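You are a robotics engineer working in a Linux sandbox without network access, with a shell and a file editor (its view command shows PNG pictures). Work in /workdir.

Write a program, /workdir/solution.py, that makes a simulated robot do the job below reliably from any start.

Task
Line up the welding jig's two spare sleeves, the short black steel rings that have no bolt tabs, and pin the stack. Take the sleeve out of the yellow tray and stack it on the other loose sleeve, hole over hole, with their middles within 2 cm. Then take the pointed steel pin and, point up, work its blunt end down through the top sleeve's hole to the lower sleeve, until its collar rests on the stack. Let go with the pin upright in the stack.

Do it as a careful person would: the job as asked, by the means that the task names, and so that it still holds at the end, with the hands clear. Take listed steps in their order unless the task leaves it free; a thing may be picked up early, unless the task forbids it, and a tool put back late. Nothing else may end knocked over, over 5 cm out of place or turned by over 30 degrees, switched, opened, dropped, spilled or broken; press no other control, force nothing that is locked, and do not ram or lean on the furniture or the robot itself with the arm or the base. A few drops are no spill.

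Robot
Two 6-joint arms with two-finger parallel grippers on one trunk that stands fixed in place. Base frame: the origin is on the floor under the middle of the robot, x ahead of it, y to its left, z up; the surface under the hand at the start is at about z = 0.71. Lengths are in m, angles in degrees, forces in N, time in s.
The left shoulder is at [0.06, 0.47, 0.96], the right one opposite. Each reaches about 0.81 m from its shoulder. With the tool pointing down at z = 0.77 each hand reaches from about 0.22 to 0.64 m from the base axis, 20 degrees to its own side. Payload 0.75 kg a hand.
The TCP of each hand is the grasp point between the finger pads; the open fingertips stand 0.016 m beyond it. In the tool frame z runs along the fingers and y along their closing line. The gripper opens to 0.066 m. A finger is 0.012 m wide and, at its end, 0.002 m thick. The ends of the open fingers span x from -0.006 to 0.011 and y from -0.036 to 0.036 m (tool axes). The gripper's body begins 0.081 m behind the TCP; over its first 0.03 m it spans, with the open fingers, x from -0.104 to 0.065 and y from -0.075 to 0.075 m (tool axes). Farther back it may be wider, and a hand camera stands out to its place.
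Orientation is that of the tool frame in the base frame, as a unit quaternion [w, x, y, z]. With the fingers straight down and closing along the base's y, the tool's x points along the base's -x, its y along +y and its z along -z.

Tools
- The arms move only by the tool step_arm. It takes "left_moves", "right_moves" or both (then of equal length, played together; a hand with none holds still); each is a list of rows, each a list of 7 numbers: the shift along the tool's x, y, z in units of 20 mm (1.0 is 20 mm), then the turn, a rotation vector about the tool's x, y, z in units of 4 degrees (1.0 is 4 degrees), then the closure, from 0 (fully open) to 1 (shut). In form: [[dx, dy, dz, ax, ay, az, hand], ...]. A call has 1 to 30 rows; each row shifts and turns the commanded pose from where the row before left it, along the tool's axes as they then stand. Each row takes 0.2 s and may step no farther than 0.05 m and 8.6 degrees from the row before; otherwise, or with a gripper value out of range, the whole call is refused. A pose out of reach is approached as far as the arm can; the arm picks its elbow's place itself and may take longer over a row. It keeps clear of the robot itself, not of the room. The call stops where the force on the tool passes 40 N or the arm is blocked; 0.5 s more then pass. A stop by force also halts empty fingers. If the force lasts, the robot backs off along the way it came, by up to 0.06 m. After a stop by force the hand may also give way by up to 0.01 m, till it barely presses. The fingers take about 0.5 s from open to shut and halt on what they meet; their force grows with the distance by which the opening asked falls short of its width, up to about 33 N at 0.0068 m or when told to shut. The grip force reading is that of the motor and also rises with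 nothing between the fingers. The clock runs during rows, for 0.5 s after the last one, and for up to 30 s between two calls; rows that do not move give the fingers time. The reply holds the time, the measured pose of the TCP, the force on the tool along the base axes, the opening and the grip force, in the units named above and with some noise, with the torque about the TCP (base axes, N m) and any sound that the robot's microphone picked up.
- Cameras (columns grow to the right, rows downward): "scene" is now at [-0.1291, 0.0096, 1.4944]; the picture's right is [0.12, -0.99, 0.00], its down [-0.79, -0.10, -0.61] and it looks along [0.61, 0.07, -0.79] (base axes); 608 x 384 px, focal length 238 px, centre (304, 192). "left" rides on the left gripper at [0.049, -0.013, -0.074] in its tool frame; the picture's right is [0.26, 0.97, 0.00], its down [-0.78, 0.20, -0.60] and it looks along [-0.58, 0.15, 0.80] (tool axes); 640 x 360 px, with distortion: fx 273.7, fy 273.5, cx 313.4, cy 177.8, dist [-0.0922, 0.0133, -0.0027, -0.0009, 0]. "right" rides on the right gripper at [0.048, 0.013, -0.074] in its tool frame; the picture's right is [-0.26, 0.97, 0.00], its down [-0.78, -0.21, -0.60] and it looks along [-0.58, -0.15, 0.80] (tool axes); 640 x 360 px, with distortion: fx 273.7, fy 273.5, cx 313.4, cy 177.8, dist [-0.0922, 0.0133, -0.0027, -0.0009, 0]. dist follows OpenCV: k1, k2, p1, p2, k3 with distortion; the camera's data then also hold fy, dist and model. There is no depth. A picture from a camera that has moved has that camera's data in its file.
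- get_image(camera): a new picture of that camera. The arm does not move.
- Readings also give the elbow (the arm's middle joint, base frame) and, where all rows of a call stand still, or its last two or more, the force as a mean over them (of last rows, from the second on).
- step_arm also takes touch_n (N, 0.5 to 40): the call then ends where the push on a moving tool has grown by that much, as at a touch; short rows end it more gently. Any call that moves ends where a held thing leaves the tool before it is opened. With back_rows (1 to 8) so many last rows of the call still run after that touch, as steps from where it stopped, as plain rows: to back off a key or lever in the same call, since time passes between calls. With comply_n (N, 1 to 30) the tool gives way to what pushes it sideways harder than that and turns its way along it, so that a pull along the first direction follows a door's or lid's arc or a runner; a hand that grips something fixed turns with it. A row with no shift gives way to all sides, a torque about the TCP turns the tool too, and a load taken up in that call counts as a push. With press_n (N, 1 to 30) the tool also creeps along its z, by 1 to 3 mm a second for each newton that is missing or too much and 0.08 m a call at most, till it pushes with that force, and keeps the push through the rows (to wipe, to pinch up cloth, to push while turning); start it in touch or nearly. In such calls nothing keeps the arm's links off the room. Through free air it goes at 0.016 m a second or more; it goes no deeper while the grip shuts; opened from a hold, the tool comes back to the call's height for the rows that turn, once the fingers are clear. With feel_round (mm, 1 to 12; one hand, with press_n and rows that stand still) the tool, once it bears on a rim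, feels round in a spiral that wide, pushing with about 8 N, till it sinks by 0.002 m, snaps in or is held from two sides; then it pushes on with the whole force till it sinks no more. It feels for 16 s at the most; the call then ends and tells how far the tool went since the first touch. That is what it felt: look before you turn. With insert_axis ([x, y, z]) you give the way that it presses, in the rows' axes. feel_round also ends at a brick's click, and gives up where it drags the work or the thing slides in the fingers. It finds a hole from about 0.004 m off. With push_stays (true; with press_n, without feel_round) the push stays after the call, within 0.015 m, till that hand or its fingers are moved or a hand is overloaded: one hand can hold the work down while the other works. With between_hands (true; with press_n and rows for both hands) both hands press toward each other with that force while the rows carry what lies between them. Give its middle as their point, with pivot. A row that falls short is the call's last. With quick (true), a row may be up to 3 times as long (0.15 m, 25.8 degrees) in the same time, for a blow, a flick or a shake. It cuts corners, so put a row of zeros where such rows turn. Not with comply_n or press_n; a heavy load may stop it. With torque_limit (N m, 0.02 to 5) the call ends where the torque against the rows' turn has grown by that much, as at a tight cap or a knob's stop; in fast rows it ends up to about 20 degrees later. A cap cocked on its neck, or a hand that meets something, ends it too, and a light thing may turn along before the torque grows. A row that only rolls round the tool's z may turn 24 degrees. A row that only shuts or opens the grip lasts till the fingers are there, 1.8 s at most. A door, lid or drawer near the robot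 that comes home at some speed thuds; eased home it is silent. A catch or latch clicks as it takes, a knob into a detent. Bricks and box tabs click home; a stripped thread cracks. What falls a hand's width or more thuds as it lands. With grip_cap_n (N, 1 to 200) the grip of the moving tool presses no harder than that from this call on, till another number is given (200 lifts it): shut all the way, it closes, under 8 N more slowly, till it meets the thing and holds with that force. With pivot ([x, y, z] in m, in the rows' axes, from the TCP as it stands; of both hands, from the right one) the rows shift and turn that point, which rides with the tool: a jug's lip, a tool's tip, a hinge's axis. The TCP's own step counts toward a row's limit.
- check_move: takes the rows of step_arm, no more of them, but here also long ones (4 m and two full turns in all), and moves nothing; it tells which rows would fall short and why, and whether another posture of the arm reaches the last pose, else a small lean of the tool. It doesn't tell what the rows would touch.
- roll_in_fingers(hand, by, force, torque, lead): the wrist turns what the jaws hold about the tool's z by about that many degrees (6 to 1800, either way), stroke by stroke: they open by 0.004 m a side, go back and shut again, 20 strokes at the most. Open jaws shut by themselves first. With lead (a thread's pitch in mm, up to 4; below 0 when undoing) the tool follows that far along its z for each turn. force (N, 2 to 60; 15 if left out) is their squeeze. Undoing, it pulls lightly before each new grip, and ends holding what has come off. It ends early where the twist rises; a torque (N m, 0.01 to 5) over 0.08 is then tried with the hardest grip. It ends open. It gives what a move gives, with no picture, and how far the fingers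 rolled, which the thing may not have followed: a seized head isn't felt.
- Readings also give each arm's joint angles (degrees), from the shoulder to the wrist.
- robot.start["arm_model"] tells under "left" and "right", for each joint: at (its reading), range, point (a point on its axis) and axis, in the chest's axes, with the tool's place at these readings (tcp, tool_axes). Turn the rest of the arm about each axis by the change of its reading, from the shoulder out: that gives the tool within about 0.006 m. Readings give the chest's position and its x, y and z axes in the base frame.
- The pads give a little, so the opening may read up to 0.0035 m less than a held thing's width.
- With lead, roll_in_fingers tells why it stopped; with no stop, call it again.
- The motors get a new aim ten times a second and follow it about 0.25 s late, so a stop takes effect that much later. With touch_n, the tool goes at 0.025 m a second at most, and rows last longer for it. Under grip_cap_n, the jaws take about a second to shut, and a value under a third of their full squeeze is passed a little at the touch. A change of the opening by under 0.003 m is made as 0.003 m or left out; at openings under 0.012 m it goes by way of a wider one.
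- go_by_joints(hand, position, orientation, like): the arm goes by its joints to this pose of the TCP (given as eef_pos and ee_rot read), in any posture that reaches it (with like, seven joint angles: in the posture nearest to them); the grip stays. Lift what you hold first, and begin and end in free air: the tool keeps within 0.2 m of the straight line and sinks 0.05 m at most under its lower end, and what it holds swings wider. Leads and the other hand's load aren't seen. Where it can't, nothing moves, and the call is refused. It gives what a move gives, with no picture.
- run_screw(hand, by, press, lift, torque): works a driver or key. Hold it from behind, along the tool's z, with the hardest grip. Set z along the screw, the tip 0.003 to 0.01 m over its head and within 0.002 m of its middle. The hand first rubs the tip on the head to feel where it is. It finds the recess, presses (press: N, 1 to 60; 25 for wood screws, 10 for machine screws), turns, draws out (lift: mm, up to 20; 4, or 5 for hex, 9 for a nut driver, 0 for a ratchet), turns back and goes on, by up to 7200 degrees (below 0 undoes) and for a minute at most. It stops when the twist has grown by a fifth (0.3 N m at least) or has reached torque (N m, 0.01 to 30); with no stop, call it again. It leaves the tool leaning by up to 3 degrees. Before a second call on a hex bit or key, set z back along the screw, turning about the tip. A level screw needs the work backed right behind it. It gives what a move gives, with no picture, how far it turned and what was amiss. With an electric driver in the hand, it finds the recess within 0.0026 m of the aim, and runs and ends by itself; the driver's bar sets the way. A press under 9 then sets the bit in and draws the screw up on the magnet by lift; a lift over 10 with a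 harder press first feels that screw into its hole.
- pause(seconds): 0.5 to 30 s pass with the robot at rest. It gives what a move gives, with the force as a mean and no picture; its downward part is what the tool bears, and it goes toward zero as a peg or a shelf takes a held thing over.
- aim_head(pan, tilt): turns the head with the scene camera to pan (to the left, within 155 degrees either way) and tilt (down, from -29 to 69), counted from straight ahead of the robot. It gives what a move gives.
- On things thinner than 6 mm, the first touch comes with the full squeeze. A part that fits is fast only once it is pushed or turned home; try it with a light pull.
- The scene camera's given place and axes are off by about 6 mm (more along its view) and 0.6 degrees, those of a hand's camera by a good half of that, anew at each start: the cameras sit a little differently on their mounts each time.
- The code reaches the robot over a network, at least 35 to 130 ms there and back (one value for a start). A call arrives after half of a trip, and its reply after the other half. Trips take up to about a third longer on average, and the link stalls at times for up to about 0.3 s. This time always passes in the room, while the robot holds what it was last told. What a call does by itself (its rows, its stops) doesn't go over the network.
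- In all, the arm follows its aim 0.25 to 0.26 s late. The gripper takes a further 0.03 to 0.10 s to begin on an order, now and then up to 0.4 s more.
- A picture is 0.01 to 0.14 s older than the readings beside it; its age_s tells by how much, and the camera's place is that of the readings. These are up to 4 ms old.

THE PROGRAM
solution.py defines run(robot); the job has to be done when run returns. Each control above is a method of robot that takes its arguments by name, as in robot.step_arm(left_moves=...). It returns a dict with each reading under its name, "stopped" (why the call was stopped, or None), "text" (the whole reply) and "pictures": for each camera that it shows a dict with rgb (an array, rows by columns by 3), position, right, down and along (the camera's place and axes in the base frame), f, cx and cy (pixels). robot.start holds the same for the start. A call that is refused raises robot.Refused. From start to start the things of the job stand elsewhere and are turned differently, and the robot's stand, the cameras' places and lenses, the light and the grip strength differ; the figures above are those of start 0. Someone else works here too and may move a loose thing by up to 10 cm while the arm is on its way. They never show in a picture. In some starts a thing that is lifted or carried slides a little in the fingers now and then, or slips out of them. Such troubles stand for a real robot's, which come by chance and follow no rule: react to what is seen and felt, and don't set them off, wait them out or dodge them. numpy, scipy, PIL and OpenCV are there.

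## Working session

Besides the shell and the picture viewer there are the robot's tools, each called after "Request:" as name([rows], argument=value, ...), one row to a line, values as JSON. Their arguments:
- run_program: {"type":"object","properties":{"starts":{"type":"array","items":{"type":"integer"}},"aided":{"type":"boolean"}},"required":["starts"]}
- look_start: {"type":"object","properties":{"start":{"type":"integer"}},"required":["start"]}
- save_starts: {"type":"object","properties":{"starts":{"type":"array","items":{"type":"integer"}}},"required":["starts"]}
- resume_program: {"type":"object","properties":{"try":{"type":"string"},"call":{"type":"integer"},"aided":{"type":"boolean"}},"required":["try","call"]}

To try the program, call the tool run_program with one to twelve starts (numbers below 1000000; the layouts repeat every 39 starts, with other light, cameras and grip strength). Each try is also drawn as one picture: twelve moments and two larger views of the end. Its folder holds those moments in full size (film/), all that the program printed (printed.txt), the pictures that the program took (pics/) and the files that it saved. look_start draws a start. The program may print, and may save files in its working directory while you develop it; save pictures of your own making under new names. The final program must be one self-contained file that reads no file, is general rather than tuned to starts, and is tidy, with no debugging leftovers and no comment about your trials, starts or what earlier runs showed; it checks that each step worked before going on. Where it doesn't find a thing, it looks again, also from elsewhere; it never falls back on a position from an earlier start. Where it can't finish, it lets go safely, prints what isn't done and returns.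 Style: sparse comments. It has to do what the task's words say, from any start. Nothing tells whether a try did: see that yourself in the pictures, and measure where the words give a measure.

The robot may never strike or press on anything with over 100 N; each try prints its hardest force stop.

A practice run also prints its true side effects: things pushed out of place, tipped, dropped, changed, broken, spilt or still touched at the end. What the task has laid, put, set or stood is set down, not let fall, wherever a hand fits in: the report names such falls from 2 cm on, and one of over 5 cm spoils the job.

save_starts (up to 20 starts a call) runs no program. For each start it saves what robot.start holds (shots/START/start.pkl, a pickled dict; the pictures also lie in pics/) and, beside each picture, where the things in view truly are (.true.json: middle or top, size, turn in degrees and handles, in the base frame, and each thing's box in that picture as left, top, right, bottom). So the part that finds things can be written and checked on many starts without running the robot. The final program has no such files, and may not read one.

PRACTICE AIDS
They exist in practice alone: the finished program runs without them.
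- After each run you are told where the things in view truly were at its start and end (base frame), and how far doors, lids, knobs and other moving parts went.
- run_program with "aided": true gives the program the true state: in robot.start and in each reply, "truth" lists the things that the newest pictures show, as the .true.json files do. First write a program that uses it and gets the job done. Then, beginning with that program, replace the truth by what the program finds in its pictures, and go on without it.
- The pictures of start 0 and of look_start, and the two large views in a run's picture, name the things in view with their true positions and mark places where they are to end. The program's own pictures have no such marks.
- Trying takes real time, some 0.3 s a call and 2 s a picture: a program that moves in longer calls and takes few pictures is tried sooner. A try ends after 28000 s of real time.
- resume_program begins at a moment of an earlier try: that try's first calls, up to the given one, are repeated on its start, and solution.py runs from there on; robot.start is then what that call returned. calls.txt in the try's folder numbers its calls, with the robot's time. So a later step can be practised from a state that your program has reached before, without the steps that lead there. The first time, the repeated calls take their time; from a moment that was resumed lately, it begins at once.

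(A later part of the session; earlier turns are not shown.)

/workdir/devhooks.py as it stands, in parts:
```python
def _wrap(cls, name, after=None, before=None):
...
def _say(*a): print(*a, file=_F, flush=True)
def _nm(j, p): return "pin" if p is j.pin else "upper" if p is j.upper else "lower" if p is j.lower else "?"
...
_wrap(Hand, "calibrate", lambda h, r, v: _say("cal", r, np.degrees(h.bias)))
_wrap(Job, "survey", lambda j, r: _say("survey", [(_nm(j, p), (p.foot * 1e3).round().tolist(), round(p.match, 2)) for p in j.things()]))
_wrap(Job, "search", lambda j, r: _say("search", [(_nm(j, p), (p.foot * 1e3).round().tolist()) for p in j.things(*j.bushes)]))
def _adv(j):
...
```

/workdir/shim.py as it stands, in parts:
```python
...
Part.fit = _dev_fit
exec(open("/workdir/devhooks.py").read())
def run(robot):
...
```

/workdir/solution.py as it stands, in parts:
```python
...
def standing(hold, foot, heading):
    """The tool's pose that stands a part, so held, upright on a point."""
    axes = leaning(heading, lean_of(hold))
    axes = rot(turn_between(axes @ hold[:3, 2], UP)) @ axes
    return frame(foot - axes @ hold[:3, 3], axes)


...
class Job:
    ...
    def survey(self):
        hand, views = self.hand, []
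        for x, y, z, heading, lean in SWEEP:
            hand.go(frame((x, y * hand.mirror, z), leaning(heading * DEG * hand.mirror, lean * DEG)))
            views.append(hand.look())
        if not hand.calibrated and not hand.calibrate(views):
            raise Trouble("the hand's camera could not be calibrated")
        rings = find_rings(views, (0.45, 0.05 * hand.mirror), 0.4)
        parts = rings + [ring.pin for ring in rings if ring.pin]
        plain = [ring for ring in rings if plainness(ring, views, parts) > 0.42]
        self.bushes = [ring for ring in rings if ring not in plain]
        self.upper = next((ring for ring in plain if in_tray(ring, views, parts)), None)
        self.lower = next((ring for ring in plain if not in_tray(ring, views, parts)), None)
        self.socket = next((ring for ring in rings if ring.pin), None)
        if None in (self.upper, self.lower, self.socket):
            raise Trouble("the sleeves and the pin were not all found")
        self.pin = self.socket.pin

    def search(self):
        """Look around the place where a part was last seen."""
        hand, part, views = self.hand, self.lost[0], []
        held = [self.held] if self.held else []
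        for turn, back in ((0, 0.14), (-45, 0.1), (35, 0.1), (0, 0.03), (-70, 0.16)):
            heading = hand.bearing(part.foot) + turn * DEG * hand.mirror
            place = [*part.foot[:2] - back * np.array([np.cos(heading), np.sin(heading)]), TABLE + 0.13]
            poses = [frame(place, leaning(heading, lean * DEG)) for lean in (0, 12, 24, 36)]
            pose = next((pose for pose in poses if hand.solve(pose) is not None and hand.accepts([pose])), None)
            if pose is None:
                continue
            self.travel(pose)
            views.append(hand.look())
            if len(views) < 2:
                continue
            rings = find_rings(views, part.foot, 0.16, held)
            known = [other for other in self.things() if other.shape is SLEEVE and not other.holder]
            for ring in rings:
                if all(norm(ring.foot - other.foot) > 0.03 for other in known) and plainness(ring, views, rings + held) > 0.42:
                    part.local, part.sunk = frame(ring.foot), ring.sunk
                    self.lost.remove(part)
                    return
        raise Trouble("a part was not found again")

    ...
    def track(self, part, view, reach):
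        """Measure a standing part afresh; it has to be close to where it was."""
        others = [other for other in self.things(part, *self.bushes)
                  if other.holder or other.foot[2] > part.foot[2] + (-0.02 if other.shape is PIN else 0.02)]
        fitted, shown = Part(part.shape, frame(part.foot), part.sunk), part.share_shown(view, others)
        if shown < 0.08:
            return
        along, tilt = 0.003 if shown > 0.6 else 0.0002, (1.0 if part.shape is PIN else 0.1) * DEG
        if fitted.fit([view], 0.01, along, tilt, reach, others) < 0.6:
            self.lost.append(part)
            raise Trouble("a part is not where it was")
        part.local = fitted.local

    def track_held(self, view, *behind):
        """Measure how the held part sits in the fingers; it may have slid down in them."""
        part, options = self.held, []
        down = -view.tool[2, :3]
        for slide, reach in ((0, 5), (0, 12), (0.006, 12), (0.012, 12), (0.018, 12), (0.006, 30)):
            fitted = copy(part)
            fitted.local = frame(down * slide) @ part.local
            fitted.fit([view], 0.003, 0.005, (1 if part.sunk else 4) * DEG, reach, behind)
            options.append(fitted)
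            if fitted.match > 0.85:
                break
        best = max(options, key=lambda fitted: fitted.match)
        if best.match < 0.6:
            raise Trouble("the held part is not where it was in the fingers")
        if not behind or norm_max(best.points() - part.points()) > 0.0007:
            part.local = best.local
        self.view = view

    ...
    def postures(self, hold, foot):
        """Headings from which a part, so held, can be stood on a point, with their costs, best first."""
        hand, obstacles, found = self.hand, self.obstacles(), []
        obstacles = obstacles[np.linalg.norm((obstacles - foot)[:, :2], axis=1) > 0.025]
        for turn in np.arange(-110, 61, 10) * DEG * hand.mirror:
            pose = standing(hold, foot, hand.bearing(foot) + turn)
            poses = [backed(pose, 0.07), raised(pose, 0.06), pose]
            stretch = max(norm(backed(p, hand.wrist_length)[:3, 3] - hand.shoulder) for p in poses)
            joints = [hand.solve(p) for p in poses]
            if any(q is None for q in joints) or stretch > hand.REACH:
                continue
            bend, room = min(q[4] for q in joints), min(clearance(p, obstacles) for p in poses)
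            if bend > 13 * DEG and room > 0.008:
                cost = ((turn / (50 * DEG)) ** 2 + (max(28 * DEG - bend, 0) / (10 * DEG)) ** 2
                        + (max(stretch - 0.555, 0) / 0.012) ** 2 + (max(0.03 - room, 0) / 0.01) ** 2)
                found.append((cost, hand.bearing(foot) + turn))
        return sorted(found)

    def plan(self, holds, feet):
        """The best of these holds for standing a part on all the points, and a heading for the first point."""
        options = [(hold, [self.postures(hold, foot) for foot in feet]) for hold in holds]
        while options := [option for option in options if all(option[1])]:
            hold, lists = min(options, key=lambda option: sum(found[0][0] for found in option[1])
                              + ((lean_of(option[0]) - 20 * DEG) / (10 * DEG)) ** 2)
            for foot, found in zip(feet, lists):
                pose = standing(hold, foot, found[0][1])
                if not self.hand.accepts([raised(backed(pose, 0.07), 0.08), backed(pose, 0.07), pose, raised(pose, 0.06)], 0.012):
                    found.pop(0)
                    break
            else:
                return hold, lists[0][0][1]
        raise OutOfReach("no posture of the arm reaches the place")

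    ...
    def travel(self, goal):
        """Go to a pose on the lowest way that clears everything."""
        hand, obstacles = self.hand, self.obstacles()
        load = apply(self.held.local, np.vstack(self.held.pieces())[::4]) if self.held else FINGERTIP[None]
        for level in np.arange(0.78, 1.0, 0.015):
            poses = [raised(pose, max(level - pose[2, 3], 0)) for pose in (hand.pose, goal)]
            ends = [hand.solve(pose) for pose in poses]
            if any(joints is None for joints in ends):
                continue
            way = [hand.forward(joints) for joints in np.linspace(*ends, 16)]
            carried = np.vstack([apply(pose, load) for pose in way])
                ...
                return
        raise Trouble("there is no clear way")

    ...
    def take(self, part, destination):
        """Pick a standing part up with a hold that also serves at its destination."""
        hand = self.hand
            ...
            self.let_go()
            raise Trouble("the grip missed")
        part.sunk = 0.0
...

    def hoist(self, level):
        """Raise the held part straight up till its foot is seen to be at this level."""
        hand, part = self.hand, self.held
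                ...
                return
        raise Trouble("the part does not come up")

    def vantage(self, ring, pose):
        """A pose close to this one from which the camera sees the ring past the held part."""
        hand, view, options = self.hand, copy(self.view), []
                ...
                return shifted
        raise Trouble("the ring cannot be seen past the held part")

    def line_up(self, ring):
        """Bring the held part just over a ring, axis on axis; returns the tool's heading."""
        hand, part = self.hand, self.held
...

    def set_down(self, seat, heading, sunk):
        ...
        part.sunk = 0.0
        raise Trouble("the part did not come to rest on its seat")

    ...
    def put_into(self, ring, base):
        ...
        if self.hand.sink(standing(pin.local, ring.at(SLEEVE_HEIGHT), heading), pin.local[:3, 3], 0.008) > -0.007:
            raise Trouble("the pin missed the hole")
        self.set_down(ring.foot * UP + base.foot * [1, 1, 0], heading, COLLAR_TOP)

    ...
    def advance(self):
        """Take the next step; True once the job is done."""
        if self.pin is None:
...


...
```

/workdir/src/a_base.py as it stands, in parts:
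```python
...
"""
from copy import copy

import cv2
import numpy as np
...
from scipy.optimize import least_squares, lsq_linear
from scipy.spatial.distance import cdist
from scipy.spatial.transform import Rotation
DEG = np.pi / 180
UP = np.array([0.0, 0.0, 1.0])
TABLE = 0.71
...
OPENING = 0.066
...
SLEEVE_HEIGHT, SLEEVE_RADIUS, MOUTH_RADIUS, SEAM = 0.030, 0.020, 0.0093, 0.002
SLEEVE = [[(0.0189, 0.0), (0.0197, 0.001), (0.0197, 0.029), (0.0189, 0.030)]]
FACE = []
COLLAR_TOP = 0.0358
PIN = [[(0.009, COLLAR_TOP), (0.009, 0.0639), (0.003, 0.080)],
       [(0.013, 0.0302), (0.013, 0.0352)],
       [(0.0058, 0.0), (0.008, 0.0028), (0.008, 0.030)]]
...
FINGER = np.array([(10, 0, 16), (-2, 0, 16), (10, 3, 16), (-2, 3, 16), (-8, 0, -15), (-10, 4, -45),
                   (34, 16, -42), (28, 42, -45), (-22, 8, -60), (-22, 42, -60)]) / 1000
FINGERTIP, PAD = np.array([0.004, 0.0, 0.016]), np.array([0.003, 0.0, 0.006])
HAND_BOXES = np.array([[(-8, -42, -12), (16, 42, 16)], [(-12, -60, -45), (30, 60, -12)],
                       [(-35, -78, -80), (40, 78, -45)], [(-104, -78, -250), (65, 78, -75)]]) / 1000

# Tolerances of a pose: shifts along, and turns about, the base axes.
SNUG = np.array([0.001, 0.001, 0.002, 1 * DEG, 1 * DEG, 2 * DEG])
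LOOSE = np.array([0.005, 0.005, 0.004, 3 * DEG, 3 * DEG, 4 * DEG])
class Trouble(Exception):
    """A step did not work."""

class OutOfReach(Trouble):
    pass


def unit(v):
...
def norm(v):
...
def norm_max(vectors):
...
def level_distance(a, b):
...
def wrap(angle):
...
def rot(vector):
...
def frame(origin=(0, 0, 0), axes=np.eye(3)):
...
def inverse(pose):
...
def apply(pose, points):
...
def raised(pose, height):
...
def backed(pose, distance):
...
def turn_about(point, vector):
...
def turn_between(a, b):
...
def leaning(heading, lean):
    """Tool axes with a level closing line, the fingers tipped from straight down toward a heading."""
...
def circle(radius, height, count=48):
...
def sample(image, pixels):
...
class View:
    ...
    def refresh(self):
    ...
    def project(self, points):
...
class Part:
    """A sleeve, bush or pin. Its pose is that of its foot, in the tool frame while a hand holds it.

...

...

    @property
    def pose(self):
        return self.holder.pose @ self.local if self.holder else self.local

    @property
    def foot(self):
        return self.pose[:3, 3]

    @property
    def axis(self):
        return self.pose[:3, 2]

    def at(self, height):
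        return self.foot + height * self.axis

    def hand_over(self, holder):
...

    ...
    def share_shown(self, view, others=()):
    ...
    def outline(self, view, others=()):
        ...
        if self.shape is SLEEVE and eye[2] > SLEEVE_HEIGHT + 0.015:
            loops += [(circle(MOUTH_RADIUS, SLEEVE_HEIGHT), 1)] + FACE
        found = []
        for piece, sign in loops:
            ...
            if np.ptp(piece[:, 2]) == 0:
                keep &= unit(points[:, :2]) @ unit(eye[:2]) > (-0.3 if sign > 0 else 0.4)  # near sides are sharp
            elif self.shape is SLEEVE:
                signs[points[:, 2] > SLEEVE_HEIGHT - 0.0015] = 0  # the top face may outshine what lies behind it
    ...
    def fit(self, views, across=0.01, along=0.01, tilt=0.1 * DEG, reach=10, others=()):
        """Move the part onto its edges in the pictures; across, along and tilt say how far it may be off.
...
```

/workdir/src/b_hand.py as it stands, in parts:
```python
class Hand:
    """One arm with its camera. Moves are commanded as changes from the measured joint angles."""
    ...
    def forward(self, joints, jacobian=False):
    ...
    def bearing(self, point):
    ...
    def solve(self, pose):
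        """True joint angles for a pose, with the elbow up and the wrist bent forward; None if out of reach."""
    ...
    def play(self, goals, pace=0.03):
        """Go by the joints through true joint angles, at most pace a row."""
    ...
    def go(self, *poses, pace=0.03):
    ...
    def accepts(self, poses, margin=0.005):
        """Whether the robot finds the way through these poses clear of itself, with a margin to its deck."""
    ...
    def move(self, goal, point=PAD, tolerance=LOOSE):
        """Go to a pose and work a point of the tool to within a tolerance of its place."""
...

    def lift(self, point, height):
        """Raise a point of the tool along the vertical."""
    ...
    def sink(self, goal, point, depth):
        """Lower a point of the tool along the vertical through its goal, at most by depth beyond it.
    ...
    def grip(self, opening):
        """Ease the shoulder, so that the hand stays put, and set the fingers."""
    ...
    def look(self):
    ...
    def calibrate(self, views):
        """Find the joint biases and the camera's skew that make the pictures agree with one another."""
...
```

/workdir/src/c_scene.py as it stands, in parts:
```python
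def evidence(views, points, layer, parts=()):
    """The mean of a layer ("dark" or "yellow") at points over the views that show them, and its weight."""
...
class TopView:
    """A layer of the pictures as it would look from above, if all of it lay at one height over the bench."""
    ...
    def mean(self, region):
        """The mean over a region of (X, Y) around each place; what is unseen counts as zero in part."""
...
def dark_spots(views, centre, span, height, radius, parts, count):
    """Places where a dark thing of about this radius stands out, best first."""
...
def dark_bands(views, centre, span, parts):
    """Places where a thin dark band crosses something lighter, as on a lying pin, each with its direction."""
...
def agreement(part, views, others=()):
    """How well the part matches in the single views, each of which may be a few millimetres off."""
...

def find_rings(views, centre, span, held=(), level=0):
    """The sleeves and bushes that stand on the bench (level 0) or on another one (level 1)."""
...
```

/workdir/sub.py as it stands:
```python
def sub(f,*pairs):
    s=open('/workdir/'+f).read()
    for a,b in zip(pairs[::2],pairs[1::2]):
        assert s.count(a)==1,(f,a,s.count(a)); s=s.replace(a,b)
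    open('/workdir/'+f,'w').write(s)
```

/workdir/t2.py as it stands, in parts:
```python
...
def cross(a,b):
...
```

```bash
cd /workdir; cp -r src src_bak1; python3 - <<'P'
from sub import sub
sub('src/a_base.py',
'''            loops += [(circle(MOUTH_RADIUS, SLEEVE_HEIGHT), 1)] + FACE
''','''            loops.append((circle(MOUTH_RADIUS, SLEEVE_HEIGHT), 1))
''',
'''                keep &= unit(points[:, :2]) @ unit(eye[:2]) > (-0.3 if sign > 0 else 0.4)  # near sides are sharp
''','''                keep &= points[:, :2] @ unit(eye[:2]) > -0.003  # the mouth's far side shows its chamfer instead
''', 'FACE = []\n','',
'from scipy.spatial.distance import cdist','from scipy.spatial import ConvexHull\nfrom scipy.spatial.distance import cdist',
'from copy import copy\n','from copy import copy\nfrom itertools import product\n',
'''HAND_BOXES = np.array([[(-8, -42, -12), (16, 42, 16)], [(-12, -60, -45), (30, 60, -12)],
                       [(-35, -78, -80), (40, 78, -45)], [(-104, -78, -250), (65, 78, -75)]]) / 1000
''','''PALM = np.array(list(product((-35, 40), (-80, 80), (-80, -45)))) / 1000
BODY = np.array(list(product((-108, 69), (-80, 80), (-250, -77)))) / 1000
FINGER_FACES, PALM_FACES, BODY_FACES = (ConvexHull(corners).equations for corners in (FINGER, PALM, BODY))
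''',
'''    def at(self, height):
        return self.foot + height * self.axis
''','''    @property
    def middle(self):
        return self.at(self.shape[0][-1][1] / 2)

    @property
    def upright(self):
        return self.axis[2] > 0.97

    def at(self, height):
        return self.foot + height * self.axis
''')
s=open('src/c_scene.py').read()
a=s.index('def find_rings')
s=s[:a]+'''def find_rings(views):
    """The sleeves and bushes that stand on the bench, each with the pin if that stands in it."""
    rings = []
    for spot in dark_spots(views, (0.45, 0.05), 0.4, 0.016, SLEEVE_RADIUS, (), 16):
        near = [view for view in views if norm(view.pose[:3, 3] - spot) < 0.45]
        ring = Part(SLEEVE, frame(spot - 0.015 * UP))
        ring.fit(near, along=0.002, reach=14)
        pin = Part(PIN, ring.pose.copy(), COLLAR_TOP)
        pin.fit(near, 0.004, 0.002, reach=6)
        pins = [pin] if agreement(pin, near) > 0.6 else []
        if (agreement(ring, near, pins) > (0.4 if pins else 0.65) and abs(ring.middle[2] - spot[2]) < 0.012
                and all(norm(ring.foot - other.foot) > 0.03 for other, _ in rings)):
            rings.append((ring, pins))
    return rings


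def surroundings(ring, views, layer, parts):
    """A layer's values on the bench close around a ring, and away from the other parts."""
    points = ring.foot + np.vstack([circle(radius, 0.005, 90) for radius in np.arange(0.023, 0.0345, 0.001)])
    values, weight = evidence(views, points[None], layer, [ring, *parts])
    apart = [np.linalg.norm(points - part.foot, axis=1) > 0.038 for part in parts if level_distance(part.foot, ring.foot) > 0.03]
    return values[0][np.all([weight[0] > 0.2, *apart], axis=0)]


def has_tabs(ring, views, parts):
    """Whether black bolt tabs lie around a ring, or too little is seen there to tell."""
    shades = surroundings(ring, views, "shade", parts)
    return len(shades) < 350 or np.percentile(shades, 3) < 0.42 * np.median(shades)


def in_tray(ring, views, parts):
    yellow = surroundings(ring, views, "yellow", parts)
    return len(yellow) > 100 and yellow.mean() > 0.6


def face_contrast(sleeve, views):
    """How much lighter the end taken for the top is than its hole; a sleeve's underside is open and dark."""
    ratios, weights = [1.7], [0.01]
    for view in views:
        facing = unit(view.pose[:3, 3] - sleeve.at(SLEEVE_HEIGHT)) @ sleeve.axis
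        if facing > 0.15 and sleeve.share_shown(view) > 0.8:
            seen = copy(sleeve)
            seen.fit([view], 0.003, 0.001, reach=4)
            rims = apply(seen.pose, np.array([circle(0.0145, SLEEVE_HEIGHT), circle(0.005, SLEEVE_HEIGHT)]))
            face, hole = np.percentile(sample(view.shade, view.project(rims)), 30, axis=1) + 0.02
            ratios.append(face / hole)
            weights.append(facing)
    return np.average(ratios, weights=weights)


def right_way_round(sleeve, views):
    """The sleeve, or the same one end for end, whichever has its top face where the pictures show it."""
    other = Part(SLEEVE, sleeve.pose @ frame(UP * SLEEVE_HEIGHT, rot([np.pi, 0, 0])))
    other.match = sleeve.match
    return max(sleeve, other, key=lambda part: face_contrast(part, views))


def guesses(shape, views, centre, span, others):
    """Where a part of this shape may be: on the bench any way up, or in or on one of the other rings."""
    def placed(point, height, yaw=0.0, tilt=0.0, sunk=0.0):
        axes = rot(UP * yaw) @ rot([0, tilt, 0])
        return Part(shape, frame(point - height * axes[:, 2], axes), sunk)

    rings = [ring for ring in others if ring.shape is SLEEVE and ring.upright and not ring.holder]
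    for ring in rings:
        if level_distance(ring.foot, centre) < span:
            yield placed(ring.at(SLEEVE_HEIGHT), 0, sunk=SEAM)
            if shape is PIN:
                yield placed(ring.foot, 0, sunk=COLLAR_TOP)
    if shape is PIN:
        for spot in dark_spots(views, centre, span, 0.033, 0.013, others, 5):
            yield placed(spot, 0.033)
        for (spot, yaw), back in product(dark_bands(views, centre, span, others), (0, np.pi)):
            yield placed(spot - 0.006 * UP, 0.033, yaw + back, 98 * DEG)
    else:
        for spot in dark_spots(views, centre, span, 0.02, SLEEVE_RADIUS, others, 8):
            yield placed(spot, 0.018)
            yield from (placed(spot, 0.015, yaw * DEG, 90 * DEG) for yaw in range(0, 180, 30))
        for spot in dark_spots(views, centre, span, 0.045, SLEEVE_RADIUS, others, 3):
            yield placed(spot, 0.015, sunk=SEAM)


def sightings(shape, views, centre, span, others):
    """Parts of this shape that the pictures show within span of the centre, besides the others; best first."""
    found = []
    for part in guesses(shape, views, centre, span, others):
        hiding = [other for other in others if other.holder or other.foot[2] > part.foot[2] + 0.02
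                  or level_distance(other.foot, part.foot) > 0.02]
        near = sorted(views, key=lambda view: norm(view.pose[:3, 3] - part.middle))
        near = [view for view in near if part.share_shown(view, hiding) > 0.6][:4]
        along, tilt = (0.003, 0.1 * DEG) if part.upright else (0.01, 15 * DEG)
        if len(near) < 2 or part.fit(near, 0.01, along, tilt, 14, hiding) < 0.3:
            continue
        part.match = agreement(part, near, hiding)
        if part.match < 0.5 or any(other.shape is shape and norm(other.middle - part.middle) < 0.024 for other in others):
            continue
        if shape is PIN or part.sunk or not part.upright or not has_tabs(part, views, others):
            found.append(right_way_round(part, near) if shape is SLEEVE else part)
    return sorted(found, key=lambda part: -part.match - 0.2 * (part.sunk > 0 and part.match > 0.7))


def find_tray(views, inside):
    """Points on the walls of the yellow tray that lies around a point."""
    top = TopView(views, "yellow", inside, 0.22, 0.034)
    mask = cv2.morphologyEx(np.uint8((top.values > 0.7) & (top.known > 0.2)), cv2.MORPH_OPEN, np.ones((5, 5)))
    outlines = cv2.findContours(mask, cv2.RETR_EXTERNAL, cv2.CHAIN_APPROX_NONE)[0]
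    if not outlines:
        raise Trouble("the yellow tray was not found")
    box = cv2.boxPoints(cv2.minAreaRect(max(outlines, key=cv2.contourArea)))
    corners = np.c_[box[:, ::-1] * top.CELL, np.zeros(4)] + top.grid[0, 0]
    rim = np.linspace(corners, np.roll(corners, 1, axis=0), 30).reshape(-1, 3)
    inner = rim + 0.009 * unit(corners.mean(0) - rim)
    return np.vstack([rim, inner, inner - 0.015 * UP])


def free_spot(views, obstacles, shoulder, near):
    """A bare place on the bench, within easy reach and not far from a point."""
    top = TopView(views, "shade", (0.45, 0.1), 0.25, 0.0)
    distance = np.hypot(top.X, top.Y)
    rough = np.abs(top.mean(distance < 0.003) - top.mean(distance < 0.01)) > 0.06
    room = cv2.distanceTransform(np.uint8(~rough & (top.known > 0.5)), cv2.DIST_L2, 5)[::5, ::5].ravel() * top.CELL
    spots = top.grid[::5, ::5].reshape(-1, 3)
    room = np.minimum(room + 0.02, cdist(spots[:, :2], obstacles[:, :2]).min(axis=1))
    reach = np.linalg.norm((spots - shoulder)[:, :2], axis=1)
    return spots[np.argmax(np.minimum(room, 0.08) - 0.3 * np.abs(reach - 0.46) - 0.5 * np.maximum(0.33 - spots[:, 0], 0)
                           - 0.05 * np.linalg.norm(spots - near, axis=1))]
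'''
open('src/c_scene.py','w').write(s)
P
cat > src/d_job.py <<'P'
# Poses (x, y, z, heading, lean) of the left tool that sweep the bench and vary every wrist joint.
SWEEP = [(0.38, 0.17, 0.91, 0, -25), (0.36, 0.15, 0.94, 10, -30), (0.42, 0.14, 0.91, -35, 30),
         (0.41, 0.14, 0.88, -60, -10), (0.24, 0.01, 0.88, -10, -15), (0.29, 0.03, 0.90, -110, -20),
         (0.37, 0.04, 0.88, -115, -15), (0.36, -0.03, 0.87, -120, 30), (0.37, 0.08, 0.87, -105, 30),
         (0.38, 0.31, 0.88, -150, -25), (0.39, 0.34, 0.91, -145, -25), (0.33, 0.27, 0.89, -110, -20)]
SLEEVE_GRIP, PIN_GRIP = 0.017, 0.0525


def pad_at(point, axes):
    return frame(point - axes @ PAD, axes)


def hold_for(part, lean):
    """A hold is a part's pose in the tool frame; this one comes of gripping it, standing, with this lean."""
    return inverse(pad_at(UP * (PIN_GRIP if part.shape is PIN else SLEEVE_GRIP), leaning(0, lean)))


def lean_of(hold):
    """The lean of the tool at which a part, so held, is upright."""
    return np.arctan2(-hold[0, 2], -hold[2, 2])


def width_of(part, hold):
    return 0.018 if part.shape is PIN else SLEEVE_HEIGHT if abs(hold[1, 2]) > 0.7 else 2 * SLEEVE_RADIUS


def standing(hold, foot, heading):
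    """The tool's pose that stands a part, so held, upright on a point."""
    axes = leaning(heading, lean_of(hold))
    axes = rot(turn_between(axes @ hold[:3, 2], UP)) @ axes
    return frame(foot - axes @ hold[:3, 3], axes)


def clearance(tool, points, opening=OPENING):
    """About the least distance from the hand to the points, negative if they are inside it."""
    local = np.c_[apply(inverse(tool), points), np.ones(len(points))]
    local[:, 1] = np.abs(local[:, 1])
    pieces = ((local - [0, opening / 2, 0, 0], FINGER_FACES), (local, PALM_FACES), (local, BODY_FACES))
    return min((where @ faces.T).max(axis=1).min() for where, faces in pieces)


def rests(part, ring, height, play):
    """Whether a part stands with its foot at this height of a ring, on its axis to within the play."""
    return (not part.holder and part.upright and level_distance(part.foot, ring.foot) < play
            and abs(part.foot[2] - ring.at(height)[2]) < 0.006)


class Job:
    def __init__(self, robot):
        self.hand, self.idle = Hand(robot, "left"), Hand(robot, "right")
        self.upper = self.lower = self.pin = self.held = self.view = self.tray = self.home = None
        self.bushes, self.lost, self.overview = [], [], []

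    def things(self, *without):
        parts = (self.pin, self.upper, self.lower, *self.bushes)
        return [part for part in parts if part and part not in without and part not in self.lost]

    def obstacles(self, *without):
        return np.vstack([self.tray] + [part.points()[::4] for part in self.things(self.held, *without)])

    # Looking

    def sweep(self):
        hand, views = self.hand, []
        hand.rise(TABLE + 0.15)
        self.idle.rise(TABLE + 0.15)
        self.idle.go(frame((0.3, 0.4 * self.idle.mirror, 1.0), leaning(0, 0)))
        for x, y, z, heading, lean in SWEEP:
            hand.go(frame((x, y * hand.mirror, z), leaning(heading * DEG * hand.mirror, lean * DEG)))
            views.append(hand.look())
        if not hand.calibrated and not hand.calibrate(views):
            raise Trouble("the hand's camera could not be calibrated")
        return views

    def look_around(self, point):
        hand, views = self.hand, []
        for turn, back in ((0, 0.13), (50, 0.1), (100, 0.08), (-60, 0.1), (-110, 0.08), (-20, 0.05)):
            heading = hand.bearing(point) + turn * DEG * hand.mirror
            place = [*point[:2] - back * np.array([np.cos(heading), np.sin(heading)]), TABLE + 0.14]
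            poses = [frame(place, leaning(heading, lean * DEG)) for lean in (-10, 0, 12, 24, 36)]
            pose = next((pose for pose in poses if hand.accepts([pose], 0.012)), None)
            if pose is not None:
                self.travel(pose)
                views.append(hand.look())
        return views

    def survey(self):
        """Find the sleeves, the pin and the tray; pictures from farther out are added if the sweep is not enough."""
        views = self.overview = self.sweep()
        for closer in ((0.42, -0.1), (0.55, 0.15), (0.35, 0.2), None):
            rings = find_rings(views)
            pins = [pin for _, pins in rings for pin in pins]
            parts = [ring for ring, _ in rings] + pins
            plain = [ring for ring, pins in rings if not pins and not has_tabs(ring, views, parts)]
            inside = [ring for ring in plain if in_tray(ring, views, parts)]
            outside = [ring for ring in plain if ring not in inside]
            if pins and inside and outside:
                break
            if closer is None:
                raise Trouble("the sleeves and the pin were not all found")
            views += self.look_around(np.array(closer))
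        self.tray = find_tray(views, inside[0].foot)
        self.upper, self.lower, self.pin, self.home = inside[0], outside[0], pins[0], outside[0].foot
        self.bushes = [ring for ring, _ in rings if ring not in (self.upper, self.lower)]

    def search(self, part):
        """Look for a part around the place where it was last seen, and then all over the bench."""
        views = self.look_around(part.middle)
        for span in (0.2, 0.4):
            views = views + self.sweep() if span > 0.2 else views
            for guess in sightings(part.shape, views, part.middle, span, self.things())[:2]:
                close = self.look_around(guess.middle) if norm(guess.middle - part.middle) > 0.03 else views
                found = sightings(part.shape, close, guess.middle, 0.06, self.things())
                if found and found[0].match > 0.65:
                    part.local, part.sunk = found[0].local, found[0].sunk
                    self.lost.remove(part)
                    if part is self.upper and part.sunk and level_distance(part.foot, self.lower.foot) > 0.025:
                        self.lower.local = frame(part.foot - SLEEVE_HEIGHT * UP)
                    return
        raise Trouble("a part was not found again")

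    def track(self, part, view, reach):
        """Measure a part on the bench afresh; it has to be close to where it was."""
        others = [other for other in self.things(part, *self.bushes)
                  if other.holder or other.foot[2] > part.foot[2] + (-0.02 if other.shape is PIN else 0.02)]
        fitted, shown = copy(part), part.share_shown(view, others)
        if shown < 0.08:
            return
        along, tilt = 0.005, 3 * DEG
        if part.upright:
            fitted.local = turn_about(part.foot, turn_between(part.axis, UP)) @ part.local
            along, tilt = 0.003 if shown > 0.6 else 0.0002, (1.0 if part.shape is PIN else 0.1) * DEG
        if fitted.fit([view], 0.01, along, tilt, reach, others) < 0.55:
            self.lost.append(part)
            raise Trouble("a part is not where it was")
        part.local = fitted.local

    def track_held(self, view, *behind):
        """Measure how the held part sits in the fingers; it may have slid down in them."""
        part, best = self.held, None
        for slide, reach in ((0, 5), (0, 12), (0.006, 12), (0.012, 12), (0.018, 12), (0.006, 30)):
            fitted = copy(part)
            fitted.local = frame(-slide * view.tool[2, :3]) @ part.local
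            fitted.fit([view], 0.003, 0.005, (1 if part.sunk else 4) * DEG, reach, behind)
            if best is None or fitted.match > best.match + 0.05:
                best = fitted
            if best.match > 0.85:
                break
        if best.match < 0.55:
            raise BadHold("the held part is not where it was in the fingers")
        if not behind or norm_max(best.points() - part.points()) > 0.0007:
            part.local = best.local
        self.view = view

    def inspect(self, *parts):
        view = self.hand.look()
        for part in parts:
            self.track(part, view, 8)

    # Planning

    def strain(self, pose, obstacles, width):
        """How awkward it is to come to a pose along the fingers and to rise from it; None if it can't be done."""
        hand, poses = self.hand, [pose, backed(pose, 0.035), backed(pose, 0.07), raised(pose, 0.06)]
        room = min(apply(pose, BODY)[:, 2].min() - TABLE, *(clearance(p, obstacles, width + 0.014) for p in poses))
        stretch = max(norm(backed(p, hand.wrist_length)[:3, 3] - hand.shoulder) for p in poses)
        if room < -0.003 or stretch > hand.REACH:
            return None
        joints = [hand.solve(p) for p in poses[:1] + poses[2:]]
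        if any(q is None or q[4] < 13 * DEG for q in joints):
            return None
        return ((joints[0][5] / (50 * DEG)) ** 2 + (max(28 * DEG - min(q[4] for q in joints), 0) / (10 * DEG)) ** 2
                + (max(stretch - 0.555, 0) / 0.012) ** 2 + (max(0.02 - room, 0) / 0.006) ** 2)

    def allowed(self, pose):
        return self.hand.accepts([raised(backed(pose, 0.07), 0.08), backed(pose, 0.07), pose, raised(pose, 0.06)], 0.012)

    def postures(self, part, hold, foot, toward):
        """Headings from which a part, so held, can be stood on a point, with their costs, best first."""
        obstacles, found = self.obstacles(part), []
        obstacles = obstacles[np.linalg.norm((obstacles - foot)[:, :2], axis=1) > 0.021]
        for heading in self.hand.bearing(foot) + np.arange(-180, 180, 10) * DEG:
            cost = self.strain(standing(hold, foot, heading), obstacles, width_of(part, hold))
            if cost is not None:
                found.append((cost + (0 if toward is None else (wrap(heading - toward) / (25 * DEG)) ** 2), heading))
        return sorted(found)

    def plan(self, part, holds, feet, toward=None):
        """The best of these holds for standing a part on all the points, and a heading for the first point."""
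        options = [(hold, [self.postures(part, hold, foot, toward) for foot in feet]) for hold in holds]
        while options := [option for option in options if all(option[1])]:
            hold, lists = min(options, key=lambda option: sum(found[0][0] for found in option[1])
                              + ((lean_of(option[0]) - 20 * DEG) / (10 * DEG)) ** 2)
            for foot, found in zip(feet, lists):
                if not self.allowed(standing(hold, foot, found[0][1])):
                    found.pop(0)
                    break
            else:
                return hold, lists[0][0][1]
        raise BadHold("no posture of the arm reaches the place")

    def righting_grip(self, part):
        """The tool's pose for the grip that brings a fallen part closest to upright."""
        on_head, obstacles, options = part.axis[2] < -0.9, self.obstacles(part), []
        point = part.at(PIN_GRIP) if part.shape is PIN else part.middle
        point[2] = max(point[2], part.points()[:, 2].min() + 0.015)
        turns = range(0, 360, 15 if on_head else 180 if part.shape is PIN else 90)
        for turn, lean in product(turns, (-42, -36, -30, -15, 0, 15, 30, 36, 42, 48)):
            pose = pad_at(point, leaning(np.arctan2(part.axis[1], part.axis[0]) + turn * DEG, lean * DEG))
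            hold = inverse(pose) @ part.pose
            cost, angle = self.strain(pose, obstacles, width_of(part, hold)), np.arccos(-hold[2, 2]) / DEG - 90 * on_head
            if cost is not None and (angle < 61 or not on_head):
                options.append((cost + (((angle - 44) / 6) ** 2 if angle < 61 else 40), len(options), pose))
        for _, _, pose in sorted(options):
            if self.allowed(pose):
                return pose
        raise Trouble("the fallen part cannot be gripped")

    def vantage(self, ring, pose):
        """A pose close to this one from which the camera sees the ring past the held part."""
        hand, view, options = self.hand, copy(self.view), []
        aside = unit(pose[:3, 1] * [1, 1, 0])
        for back, side in product(np.arange(0, 0.061, 0.02), np.arange(-0.08, 0.081, 0.02)):
            shifted = frame(side * aside - back * np.cross(aside, UP)) @ pose
            view.pose = shifted @ hand.mount
            options.append((ring.share_shown(view, [self.held]) - 2 * np.hypot(back, side), shifted))
        for _, shifted in sorted(options, key=lambda option: -option[0]):
            if clearance(shifted, self.obstacles()) > 0.02 and hand.accepts([raised(shifted, 0.05), shifted]):
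                return shifted
        raise BadHold("the ring cannot be seen past the held part")

    def travel(self, goal):
        """Go to a pose on the lowest way that clears everything."""
        hand, blind = self.hand, self.lost or self.tray is None
        obstacles = np.array([TABLE * UP]) if self.tray is None else self.obstacles()
        load = apply(self.held.local, np.vstack(self.held.pieces())[::4]) if self.held else FINGERTIP[None]
        for level in TABLE + np.arange(0.14 if blind else 0.07, 0.29, 0.015):
            poses = [raised(pose, max(level - pose[2, 3], 0)) for pose in (hand.pose, goal)]
            ends = [hand.solve(pose) for pose in poses]
            if any(joints is None for joints in ends):
                continue
            way = [hand.forward(joints) for joints in np.linspace(*ends, 24)]
            carried = np.vstack([apply(pose, load) for pose in way])
            if (carried[:, 2].min() > TABLE + 0.05 and cdist(carried, obstacles).min() > 0.016
                    and min(clearance(pose, obstacles) for pose in way) > 0.015 and hand.accepts(poses + [goal])):
                hand.move(poses[0])
                hand.go(poses[1], goal, pace=0.02 if self.held else 0.03)
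                return
        raise Trouble("there is no clear way")

    # Handling

    def grasp(self, part, pose):
        """Grip a part with the tool in this pose, following it by eye, and lift it clear."""
        hand, hold = self.hand, inverse(pose) @ part.pose
        self.travel(backed(pose, 0.07))
        hand.grip(width_of(part, hold) + 0.016)
        for distance, reach, tolerance in ((0.03, 20, LOOSE), (0.0, 8, SNUG), (0.0, 8, SNUG)):
            self.track(part, hand.look(), reach)
            hand.move(backed(part.pose @ inverse(hold), distance), PAD, tolerance)
        hand.grip(0)
        part.hand_over(hand)
        self.held = part
        if abs(hand.gap - width_of(part, hold)) > 0.004:
            self.let_go()
            raise Trouble("the grip missed")
        depth, part.sunk = SLEEVE_HEIGHT * (part.sunk == COLLAR_TOP), 0.0
        self.hoist(part.foot[2] + depth + 0.012)

    def take(self, part, *destinations):
        """Pick a standing part up with a hold that also serves at its destination."""
        hold, heading = self.plan(part, [hold_for(part, lean * DEG) for lean in range(14, 55, 4)], [part.foot, *destinations])
        self.grasp(part, standing(hold, part.foot, heading))

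    def hoist(self, level):
        """Raise the held part straight up till its foot is seen to be at this level."""
        hand, part = self.hand, self.held
        for _ in range(3):
            hand.lift(part.local[:3, 3], level - part.foot[2])
            self.track_held(hand.look())
            if part.foot[2] > level - 0.004:
                return
        raise Trouble("the part does not come up")

    def line_up(self, ring):
        """Bring the held part just over a ring, axis on axis; returns the tool's heading."""
        hand, part = self.hand, self.held
        heading = self.plan(part, [part.local], [ring.at(SLEEVE_HEIGHT)])[1]
        self.travel(self.vantage(ring, standing(part.local, ring.at(SLEEVE_HEIGHT + 0.035), heading)))
        for gap, reach, tolerance in ((0.016, 20, LOOSE), (0.006, 10, SNUG), (None, 6, None)):
            view = hand.look()
            self.track_held(view, *([ring] if part.shape is SLEEVE else []))
            self.track(ring, view, reach)
            if gap:
                hand.move(standing(part.local, ring.at(SLEEVE_HEIGHT + gap), heading), part.local[:3, 3], tolerance)
        return heading

    def seat(self, point, heading, sunk):
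        """Lower the held part till it is felt and seen to rest with its foot on a point, and let go."""
        hand, part = self.hand, self.held
        for _ in range(2):
            if hand.sink(standing(part.local, point, heading), part.local[:3, 3], 0.006) < -0.006:
                break
            part.sunk = sunk
            self.track_held(hand.look())
            if abs(part.foot[2] - point[2]) < 0.004:
                return self.let_go()
        part.sunk = 0.0
        raise Trouble("the part did not come to rest on its seat")

    def let_go(self):
        hand = self.hand
        self.held.hand_over(None)
        self.held = None
        hand.grip(OPENING)
        hand.move(backed(hand.pose, 0.04))

    def put_aside(self, spot=None):
        """Set the held part on the bench: upright if the hold allows it, else lying with its foot outward."""
        hand, part = self.hand, self.held
        if spot is None:
            spot = free_spot(self.overview, self.obstacles(), hand.shoulder, part.foot)
        hold, toward, lean = part.local, None, lean_of(part.local)
        limit = 61 * DEG if part.shape is PIN else 42 * DEG
        if abs(lean) > limit or abs(hold[1, 2]) > 0.7:
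            if abs(hold[1, 2]) > 0.7:
                lean = 10 * DEG
            elif abs(lean) > 63 * DEG:
                lean -= np.sign(lean) * 90 * DEG
            axes = leaning(0, np.clip(lean, -40 * DEG, 44 * DEG))
            points, axis = apply(hold, np.vstack(part.pieces())) @ axes.T, axes @ hold[:3, 2]
            hold = frame(np.r_[points[:, :2].mean(axis=0), points[:, 2].min()] @ axes, axes.T)
            toward = hand.bearing(spot) - np.arctan2(-axis[1], -axis[0]) if axis[2] < 0.7 else None
        heading = self.plan(part, [hold], [spot], toward)[1]
        self.travel(standing(hold, spot + 0.03 * UP, heading))
        hand.sink(standing(hold, spot, heading), hold[:3, 3], 0.02)
        self.lost.append(part)
        self.let_go()

    # The job

    def stack(self):
        if not self.held:
            self.take(self.upper, self.lower.at(SLEEVE_HEIGHT))
        heading = self.line_up(self.lower)
        self.seat(self.lower.at(SLEEVE_HEIGHT), heading, SEAM)
        self.inspect(self.upper, self.lower)

    def insert(self):
        pin, upper, lower = self.pin, self.upper, self.lower
        if not self.held:
            self.take(pin, upper.at(SLEEVE_HEIGHT))
        heading = self.line_up(upper)
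        if self.hand.sink(standing(pin.local, upper.at(SLEEVE_HEIGHT), heading), pin.local[:3, 3], 0.008) > -0.007:
            raise Trouble("the pin missed the hole")
        self.seat(upper.foot * UP + lower.foot * [1, 1, 0], heading, COLLAR_TOP)
        self.inspect(pin, upper, lower)

    def stacked(self):
        return self.pin and rests(self.upper, self.lower, SLEEVE_HEIGHT, 0.007 if self.pin_in_upper() else 0.004)

    def pin_in_upper(self):
        return rests(self.pin, self.upper, 0, 0.005)

    def advance(self):
        """Take the next step; True once the job is done."""
        fallen = [part for part in self.things(self.held, *self.bushes) if not part.upright]
        if self.pin is None:
            self.survey()
        elif self.lost:
            self.search(self.lost[0])
        elif self.held and (fallen or not self.stacked() and self.held is not self.upper
                            or abs(lean_of(self.held.local)) > 60 * DEG):
            self.put_aside()
        elif fallen:
            self.grasp(fallen[-1], self.righting_grip(fallen[-1]))
            self.put_aside()
        elif self.stacked():
            return self.pin_in_upper() or self.insert()
        elif self.pin_in_upper():
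            self.take(self.pin)
        else:
            self.stack()

    def recover(self, trouble):
        """Bring the hand into the clear after a step that failed."""
        hand, part = self.hand, self.held
        if part and hand.gap < 0.006:
            part.hand_over(None)
            self.held = None
            self.lost.append(part)
            hand.grip(OPENING)
        elif part:
            hand.lift(part.local[:3, 3], TABLE + 0.075 - part.foot[2])
            if isinstance(trouble, BadHold):
                self.put_aside()


def run(robot):
    job, trouble = Job(robot), None
    for _ in range(24):
        try:
            if trouble:
                trouble, last = None, trouble
                job.recover(last)
            elif job.advance():
                break
        except (Trouble, robot.Refused) as error:
            print(error)
            trouble = error
    job.hand.rise(TABLE + 0.17)
P
python3 - <<'P'
import sys; sys.path.insert(0,'/workdir')
from sub import sub
sub('src/a_base.py','''class OutOfReach(Trouble):
    pass
''','''class BadHold(Trouble):
    """A step cannot work with the part held as it is."""
''')
sub('src/b_hand.py','''    def lift(self, point, height):''','''    def rise(self, level):
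        if self.pose[2, 3] < level:
            self.go(raised(self.pose, level - self.pose[2, 3]), pace=0.02)

    def lift(self, point, height):''')
sub('devhooks.py','''_wrap(Job, "search", lambda j, r: _say("search", [(_nm(j, p), (p.foot * 1e3).round().tolist()) for p in j.things(*j.bushes)]))''',
'''_wrap(Job, "search", lambda j, r, p: _say("search", _nm(j, p), (p.middle * 1e3).round(), p.axis, p.sunk, "view", len(_LOG) - 1))
_wrap(Job, "righting_grip", lambda j, r, p: _say("righting", _nm(j, p), "z", r[:3, 2], "x", r[:3, 0], "hold lean %.0f" % np.degrees(lean_of(inverse(r) @ p.pose))))
_wrap(Job, "put_aside", None, lambda j, *a: _say("put_aside", _nm(j, j.held)))
_sg = sightings
def sightings(*a):
    r = _sg(*a); _say("  sightings", len(a[1]), [(round(p.match, 2), (p.middle * 1e3).round().tolist(), p.axis.round(1).tolist()) for p in r[:3]]); return r
_fs = free_spot
def free_spot(*a):
    r = _fs(*a); _say("  spot", r); return r''',
'''(p.foot * 1e3).round().tolist(), round(p.match, 2)) for p in j.things()]))''','''(p.foot * 1e3).round().tolist()) for p in j.things()]))''')
P
cat > t29.py <<'P'
# offline regression of survey + plans
from off import *
import multiprocessing as mp
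def one(d):
    st,H,V=load(d); h=H['left']; e=V[-1].e
    if len(V)<13: return d
    h.bias,h.mount=e['bias'],e['mount']; V=V[:12]
    for v in V: v.refresh()
    r=types.SimpleNamespace(start=st,check_move=lambda **k:{'text':'every row is in reach'})
    j=Job(r); j.hand=h; h.robot=r; j.sweep=lambda:list(V); j.look_around=lambda p:[]
    t=time.time()
    try: j.survey()
    except Trouble as x: return d+' '+str(x)
    s='%s %.1fs '%(d[5:],time.time()-t)+str([(p.foot*1e3).round()[:2].astype(int).tolist() for p in j.things()]); t=time.time()
    for part,dest in ((j.upper,j.lower.at(.03)),(j.pin,j.lower.at(.06))):
        try:
            hd,hg=j.plan(part,[hold_for(part,a*DEG) for a in range(14,55,4)],[part.foot,dest])
            s+=' | %.0f %.0f room %.0f'%(np.degrees(lean_of(hd)),np.degrees(hg),1e3*clearance(standing(hd,part.foot,hg),j.obstacles(part),.054 if part is j.upper else .032))
        except Trouble: s+=' | none'
    return s+' %.1fs spot %s'%(time.time()-t,free_spot(V,j.obstacles(),h.shoulder,j.upper.foot)[:2])
with mp.Pool(2) as P:
    for s in P.imap(one,sorted(sum((glob.glob('runs/%s*'%a) for a in sys.argv[1:]),[]))): print(s)
P
OMP_NUM_THREADS=1 python3 t29.py 021 023 024
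```

```text
021_start0 2.7s [[524, 184], [322, 232], [340, -84], [523, 104], [524, 184], [526, -274]] | 18 -92 room 19 | 22 -32 room 10 3.6s spot [0.39 0.07]
021_start10 3.2s [[432, 137], [230, 186], [338, -82], [433, 57], [433, 137]] | 18 1 room 14 | 22 -42 room 9 3.2s spot [0.33 0.03]
021_start19 3.0s [[431, 132], [230, 181], [346, -158], [431, 52], [431, 131]] | 38 -179 room 2 | 38 -2 room 9 2.6s spot [0.33 0.03]
021_start2 2.9s [[430, 125], [231, 177], [311, -148], [430, 46], [431, 126]] | 30 -120 room 7 | 34 -13 room 11 2.7s spot [0.33 0.02]
021_start30 3.0s [[581, 30], [382, 80], [366, -136], [581, 31], [580, -49]] | 34 -0 room 6 | 38 -40 room 10 2.2s spot [0.46 0.24]
021_start36 1.9s [[579, 214], [380, 269], [498, -51], [577, 134], [578, 214], [563, -241]] | 34 -92 room 4 | 38 4 room 9 2.8s spot [0.35 0.11]
021_start4 2.7s [[482, 126], [282, 177], [295, -6], [481, 46], [482, 126]] | 14 -93 room 17 | 18 -39 room 9 4.1s spot [0.38 0.03]
021_start5 3.4s [[455, -259], [271, 224], [409, -65], [468, 91], [453, -259], [470, 171]] | 22 -119 room 13 | none 2.6s spot [0.33 0.07]
runs/021_start6
021_start7 2.6s [[533, 178], [333, 228], [483, -23], [533, 98], [533, 178], [528, -275]] | 26 -92 room 11 | 30 -12 room 10 3.2s spot [0.33 0.08]
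021_start8 3.4s [[470, 130], [270, 179], [286, -58], [470, 50], [470, 130]] | 14 -94 room 18 | 18 -40 room 10 3.7s spot [0.33 0.03]
021_start9 2.2s [[579, 217], [380, 272], [426, -20], [577, 137], [579, 217], [565, -238]] | 14 -2 room 15 | 22 -26 room 11 3.5s spot [0.35 0.11]
023_start0 2.6s [[523, 185], [322, 232], [341, -83], [523, 104], [523, 184], [525, -272]] | 18 -102 room 19 | 22 -32 room 10 3.5s spot [0.39 0.08]
023_start11 2.9s [[425, 123], [225, 176], [337, -17], [424, 44], [425, 123]] | 14 -1 room 11 | 18 -43 room 9 3.6s spot [0.44 0.2 ]
023_start12 2.5s [[423, 125], [224, 176], [324, -29], [422, 45], [424, 124]] | 14 -1 room 10 | 18 -44 room 10 3.5s spot [0.45 0.2 ]
023_start14 3.2s [[491, 191], [289, 236], [375, -51], [492, 110], [489, 190], [494, -256]] | 14 -96 room 23 | 22 7 room 8 3.8s spot [0.33 0.09]
023_start15 3.5s [[481, 183], [281, 231], [308, -28], [481, 103], [480, 183]] | 14 -97 room 20 | 18 -14 room 7 3.8s spot [0.35 0.08]
023_start16 2.6s [[534, 190], [334, 236], [442, -67], [535, 110], [534, 190]] | 26 -91 room 12 | 30 -11 room 10 2.9s spot [0.32 0.08]
023_start17 2.5s [[482, 179], [283, 229], [276, 44], [482, 99], [482, 179], [481, -278]] | 14 -97 room 21 | 18 -35 room 10 4.8s spot [0.37 0.07]
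023_start19 3.0s [[431, 132], [231, 181], [346, -158], [431, 52], [431, 132]] | 38 -179 room 2 | 38 -2 room 8 2.7s spot [0.33 0.03]
023_start24 3.2s [[527, 188], [326, 235], [423, -81], [527, 107], [526, 187], [528, -268]] | 26 -91 room 13 | 30 -11 room 10 3.3s spot [0.33 0.08]
023_start28 2.5s [[483, 130], [283, 180], [341, -165], [482, 51], [483, 130]] | 38 -123 room 2 | 38 -69 room 9 2.9s spot [0.33 0.03]
023_start38 2.7s [[480, 32], [281, 82], [332, -30], [479, 33], [480, -46]] | 14 -90 room 16 | 18 -46 room 9 3.6s spot [0.5  0.33]
023_start6 3.0s [[542, 90], [341, 138], [474, -97], [541, 90], [543, 10]] | 42 0 room 2 | 42 -8 room 9 2.7s spot [0.45 0.3 ]
024_start1 2.7s [[535, 181], [335, 230], [502, 10], [534, 101], [535, 181], [533, -275]] | 22 -101 room 15 | 26 -31 room 10 3.6s spot [0.33 0.08]
024_start13 2.7s [[423, 75], [224, 127], [219, -85], [422, -5], [423, 75]] | 14 -4 room 8 | 18 -47 room 9 3.4s spot [0.55 0.34]
024_start16 3.3s [[533, 190], [333, 236], [441, -66], [534, 110], [533, 190]] | 26 -91 room 11 | 30 -11 room 10 3.3s spot [0.33 0.08]
024_start20 3.1s [[526, 126], [326, 177], [406, 64], [525, 46], [526, 126], [518, -322]] | 14 -98 room 20 | 18 -36 room 10 4.1s spot [0.44 0.33]
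024_start23 2.2s [[628, 189], [425, 236], [419, -53], [628, 108], [627, 188]] | 22 -93 room 15 | 26 -26 room 9 2.9s spot [0.4  0.06]
024_start25 2.6s [[528, 121], [328, 174], [416, -15], [526, 41], [528, 121], [516, -329]] | 14 -98 room 20 | 18 -37 room 10 3.3s spot [0.44 0.33]
024_start3 2.7s [[484, 126], [284, 177], [382, 32], [483, 46], [484, 126], [478, -327]] | 14 -93 room 18 | 22 -39 room 10 3.9s spot [0.4  0.33]
024_start31 2.8s [[489, 80], [288, 130], [385, -5], [489, 0], [489, 79]] | 14 -96 room 19 | 18 -42 room 9 3.4s spot [0.4  0.29]
024_start33 2.4s [[584, 232], [384, 281], [356, -7], [584, 152], [584, 232], [582, -223]] | 14 -0 room 13 | 22 -24 room 10 3.5s spot [0.36 0.12]
024_start6 2.7s [[541, 91], [341, 137], [474, -97], [541, 90], [543, 11]] | 42 0 room 1 | 42 -8 room 9 2.4s spot [0.45 0.3 ]
```

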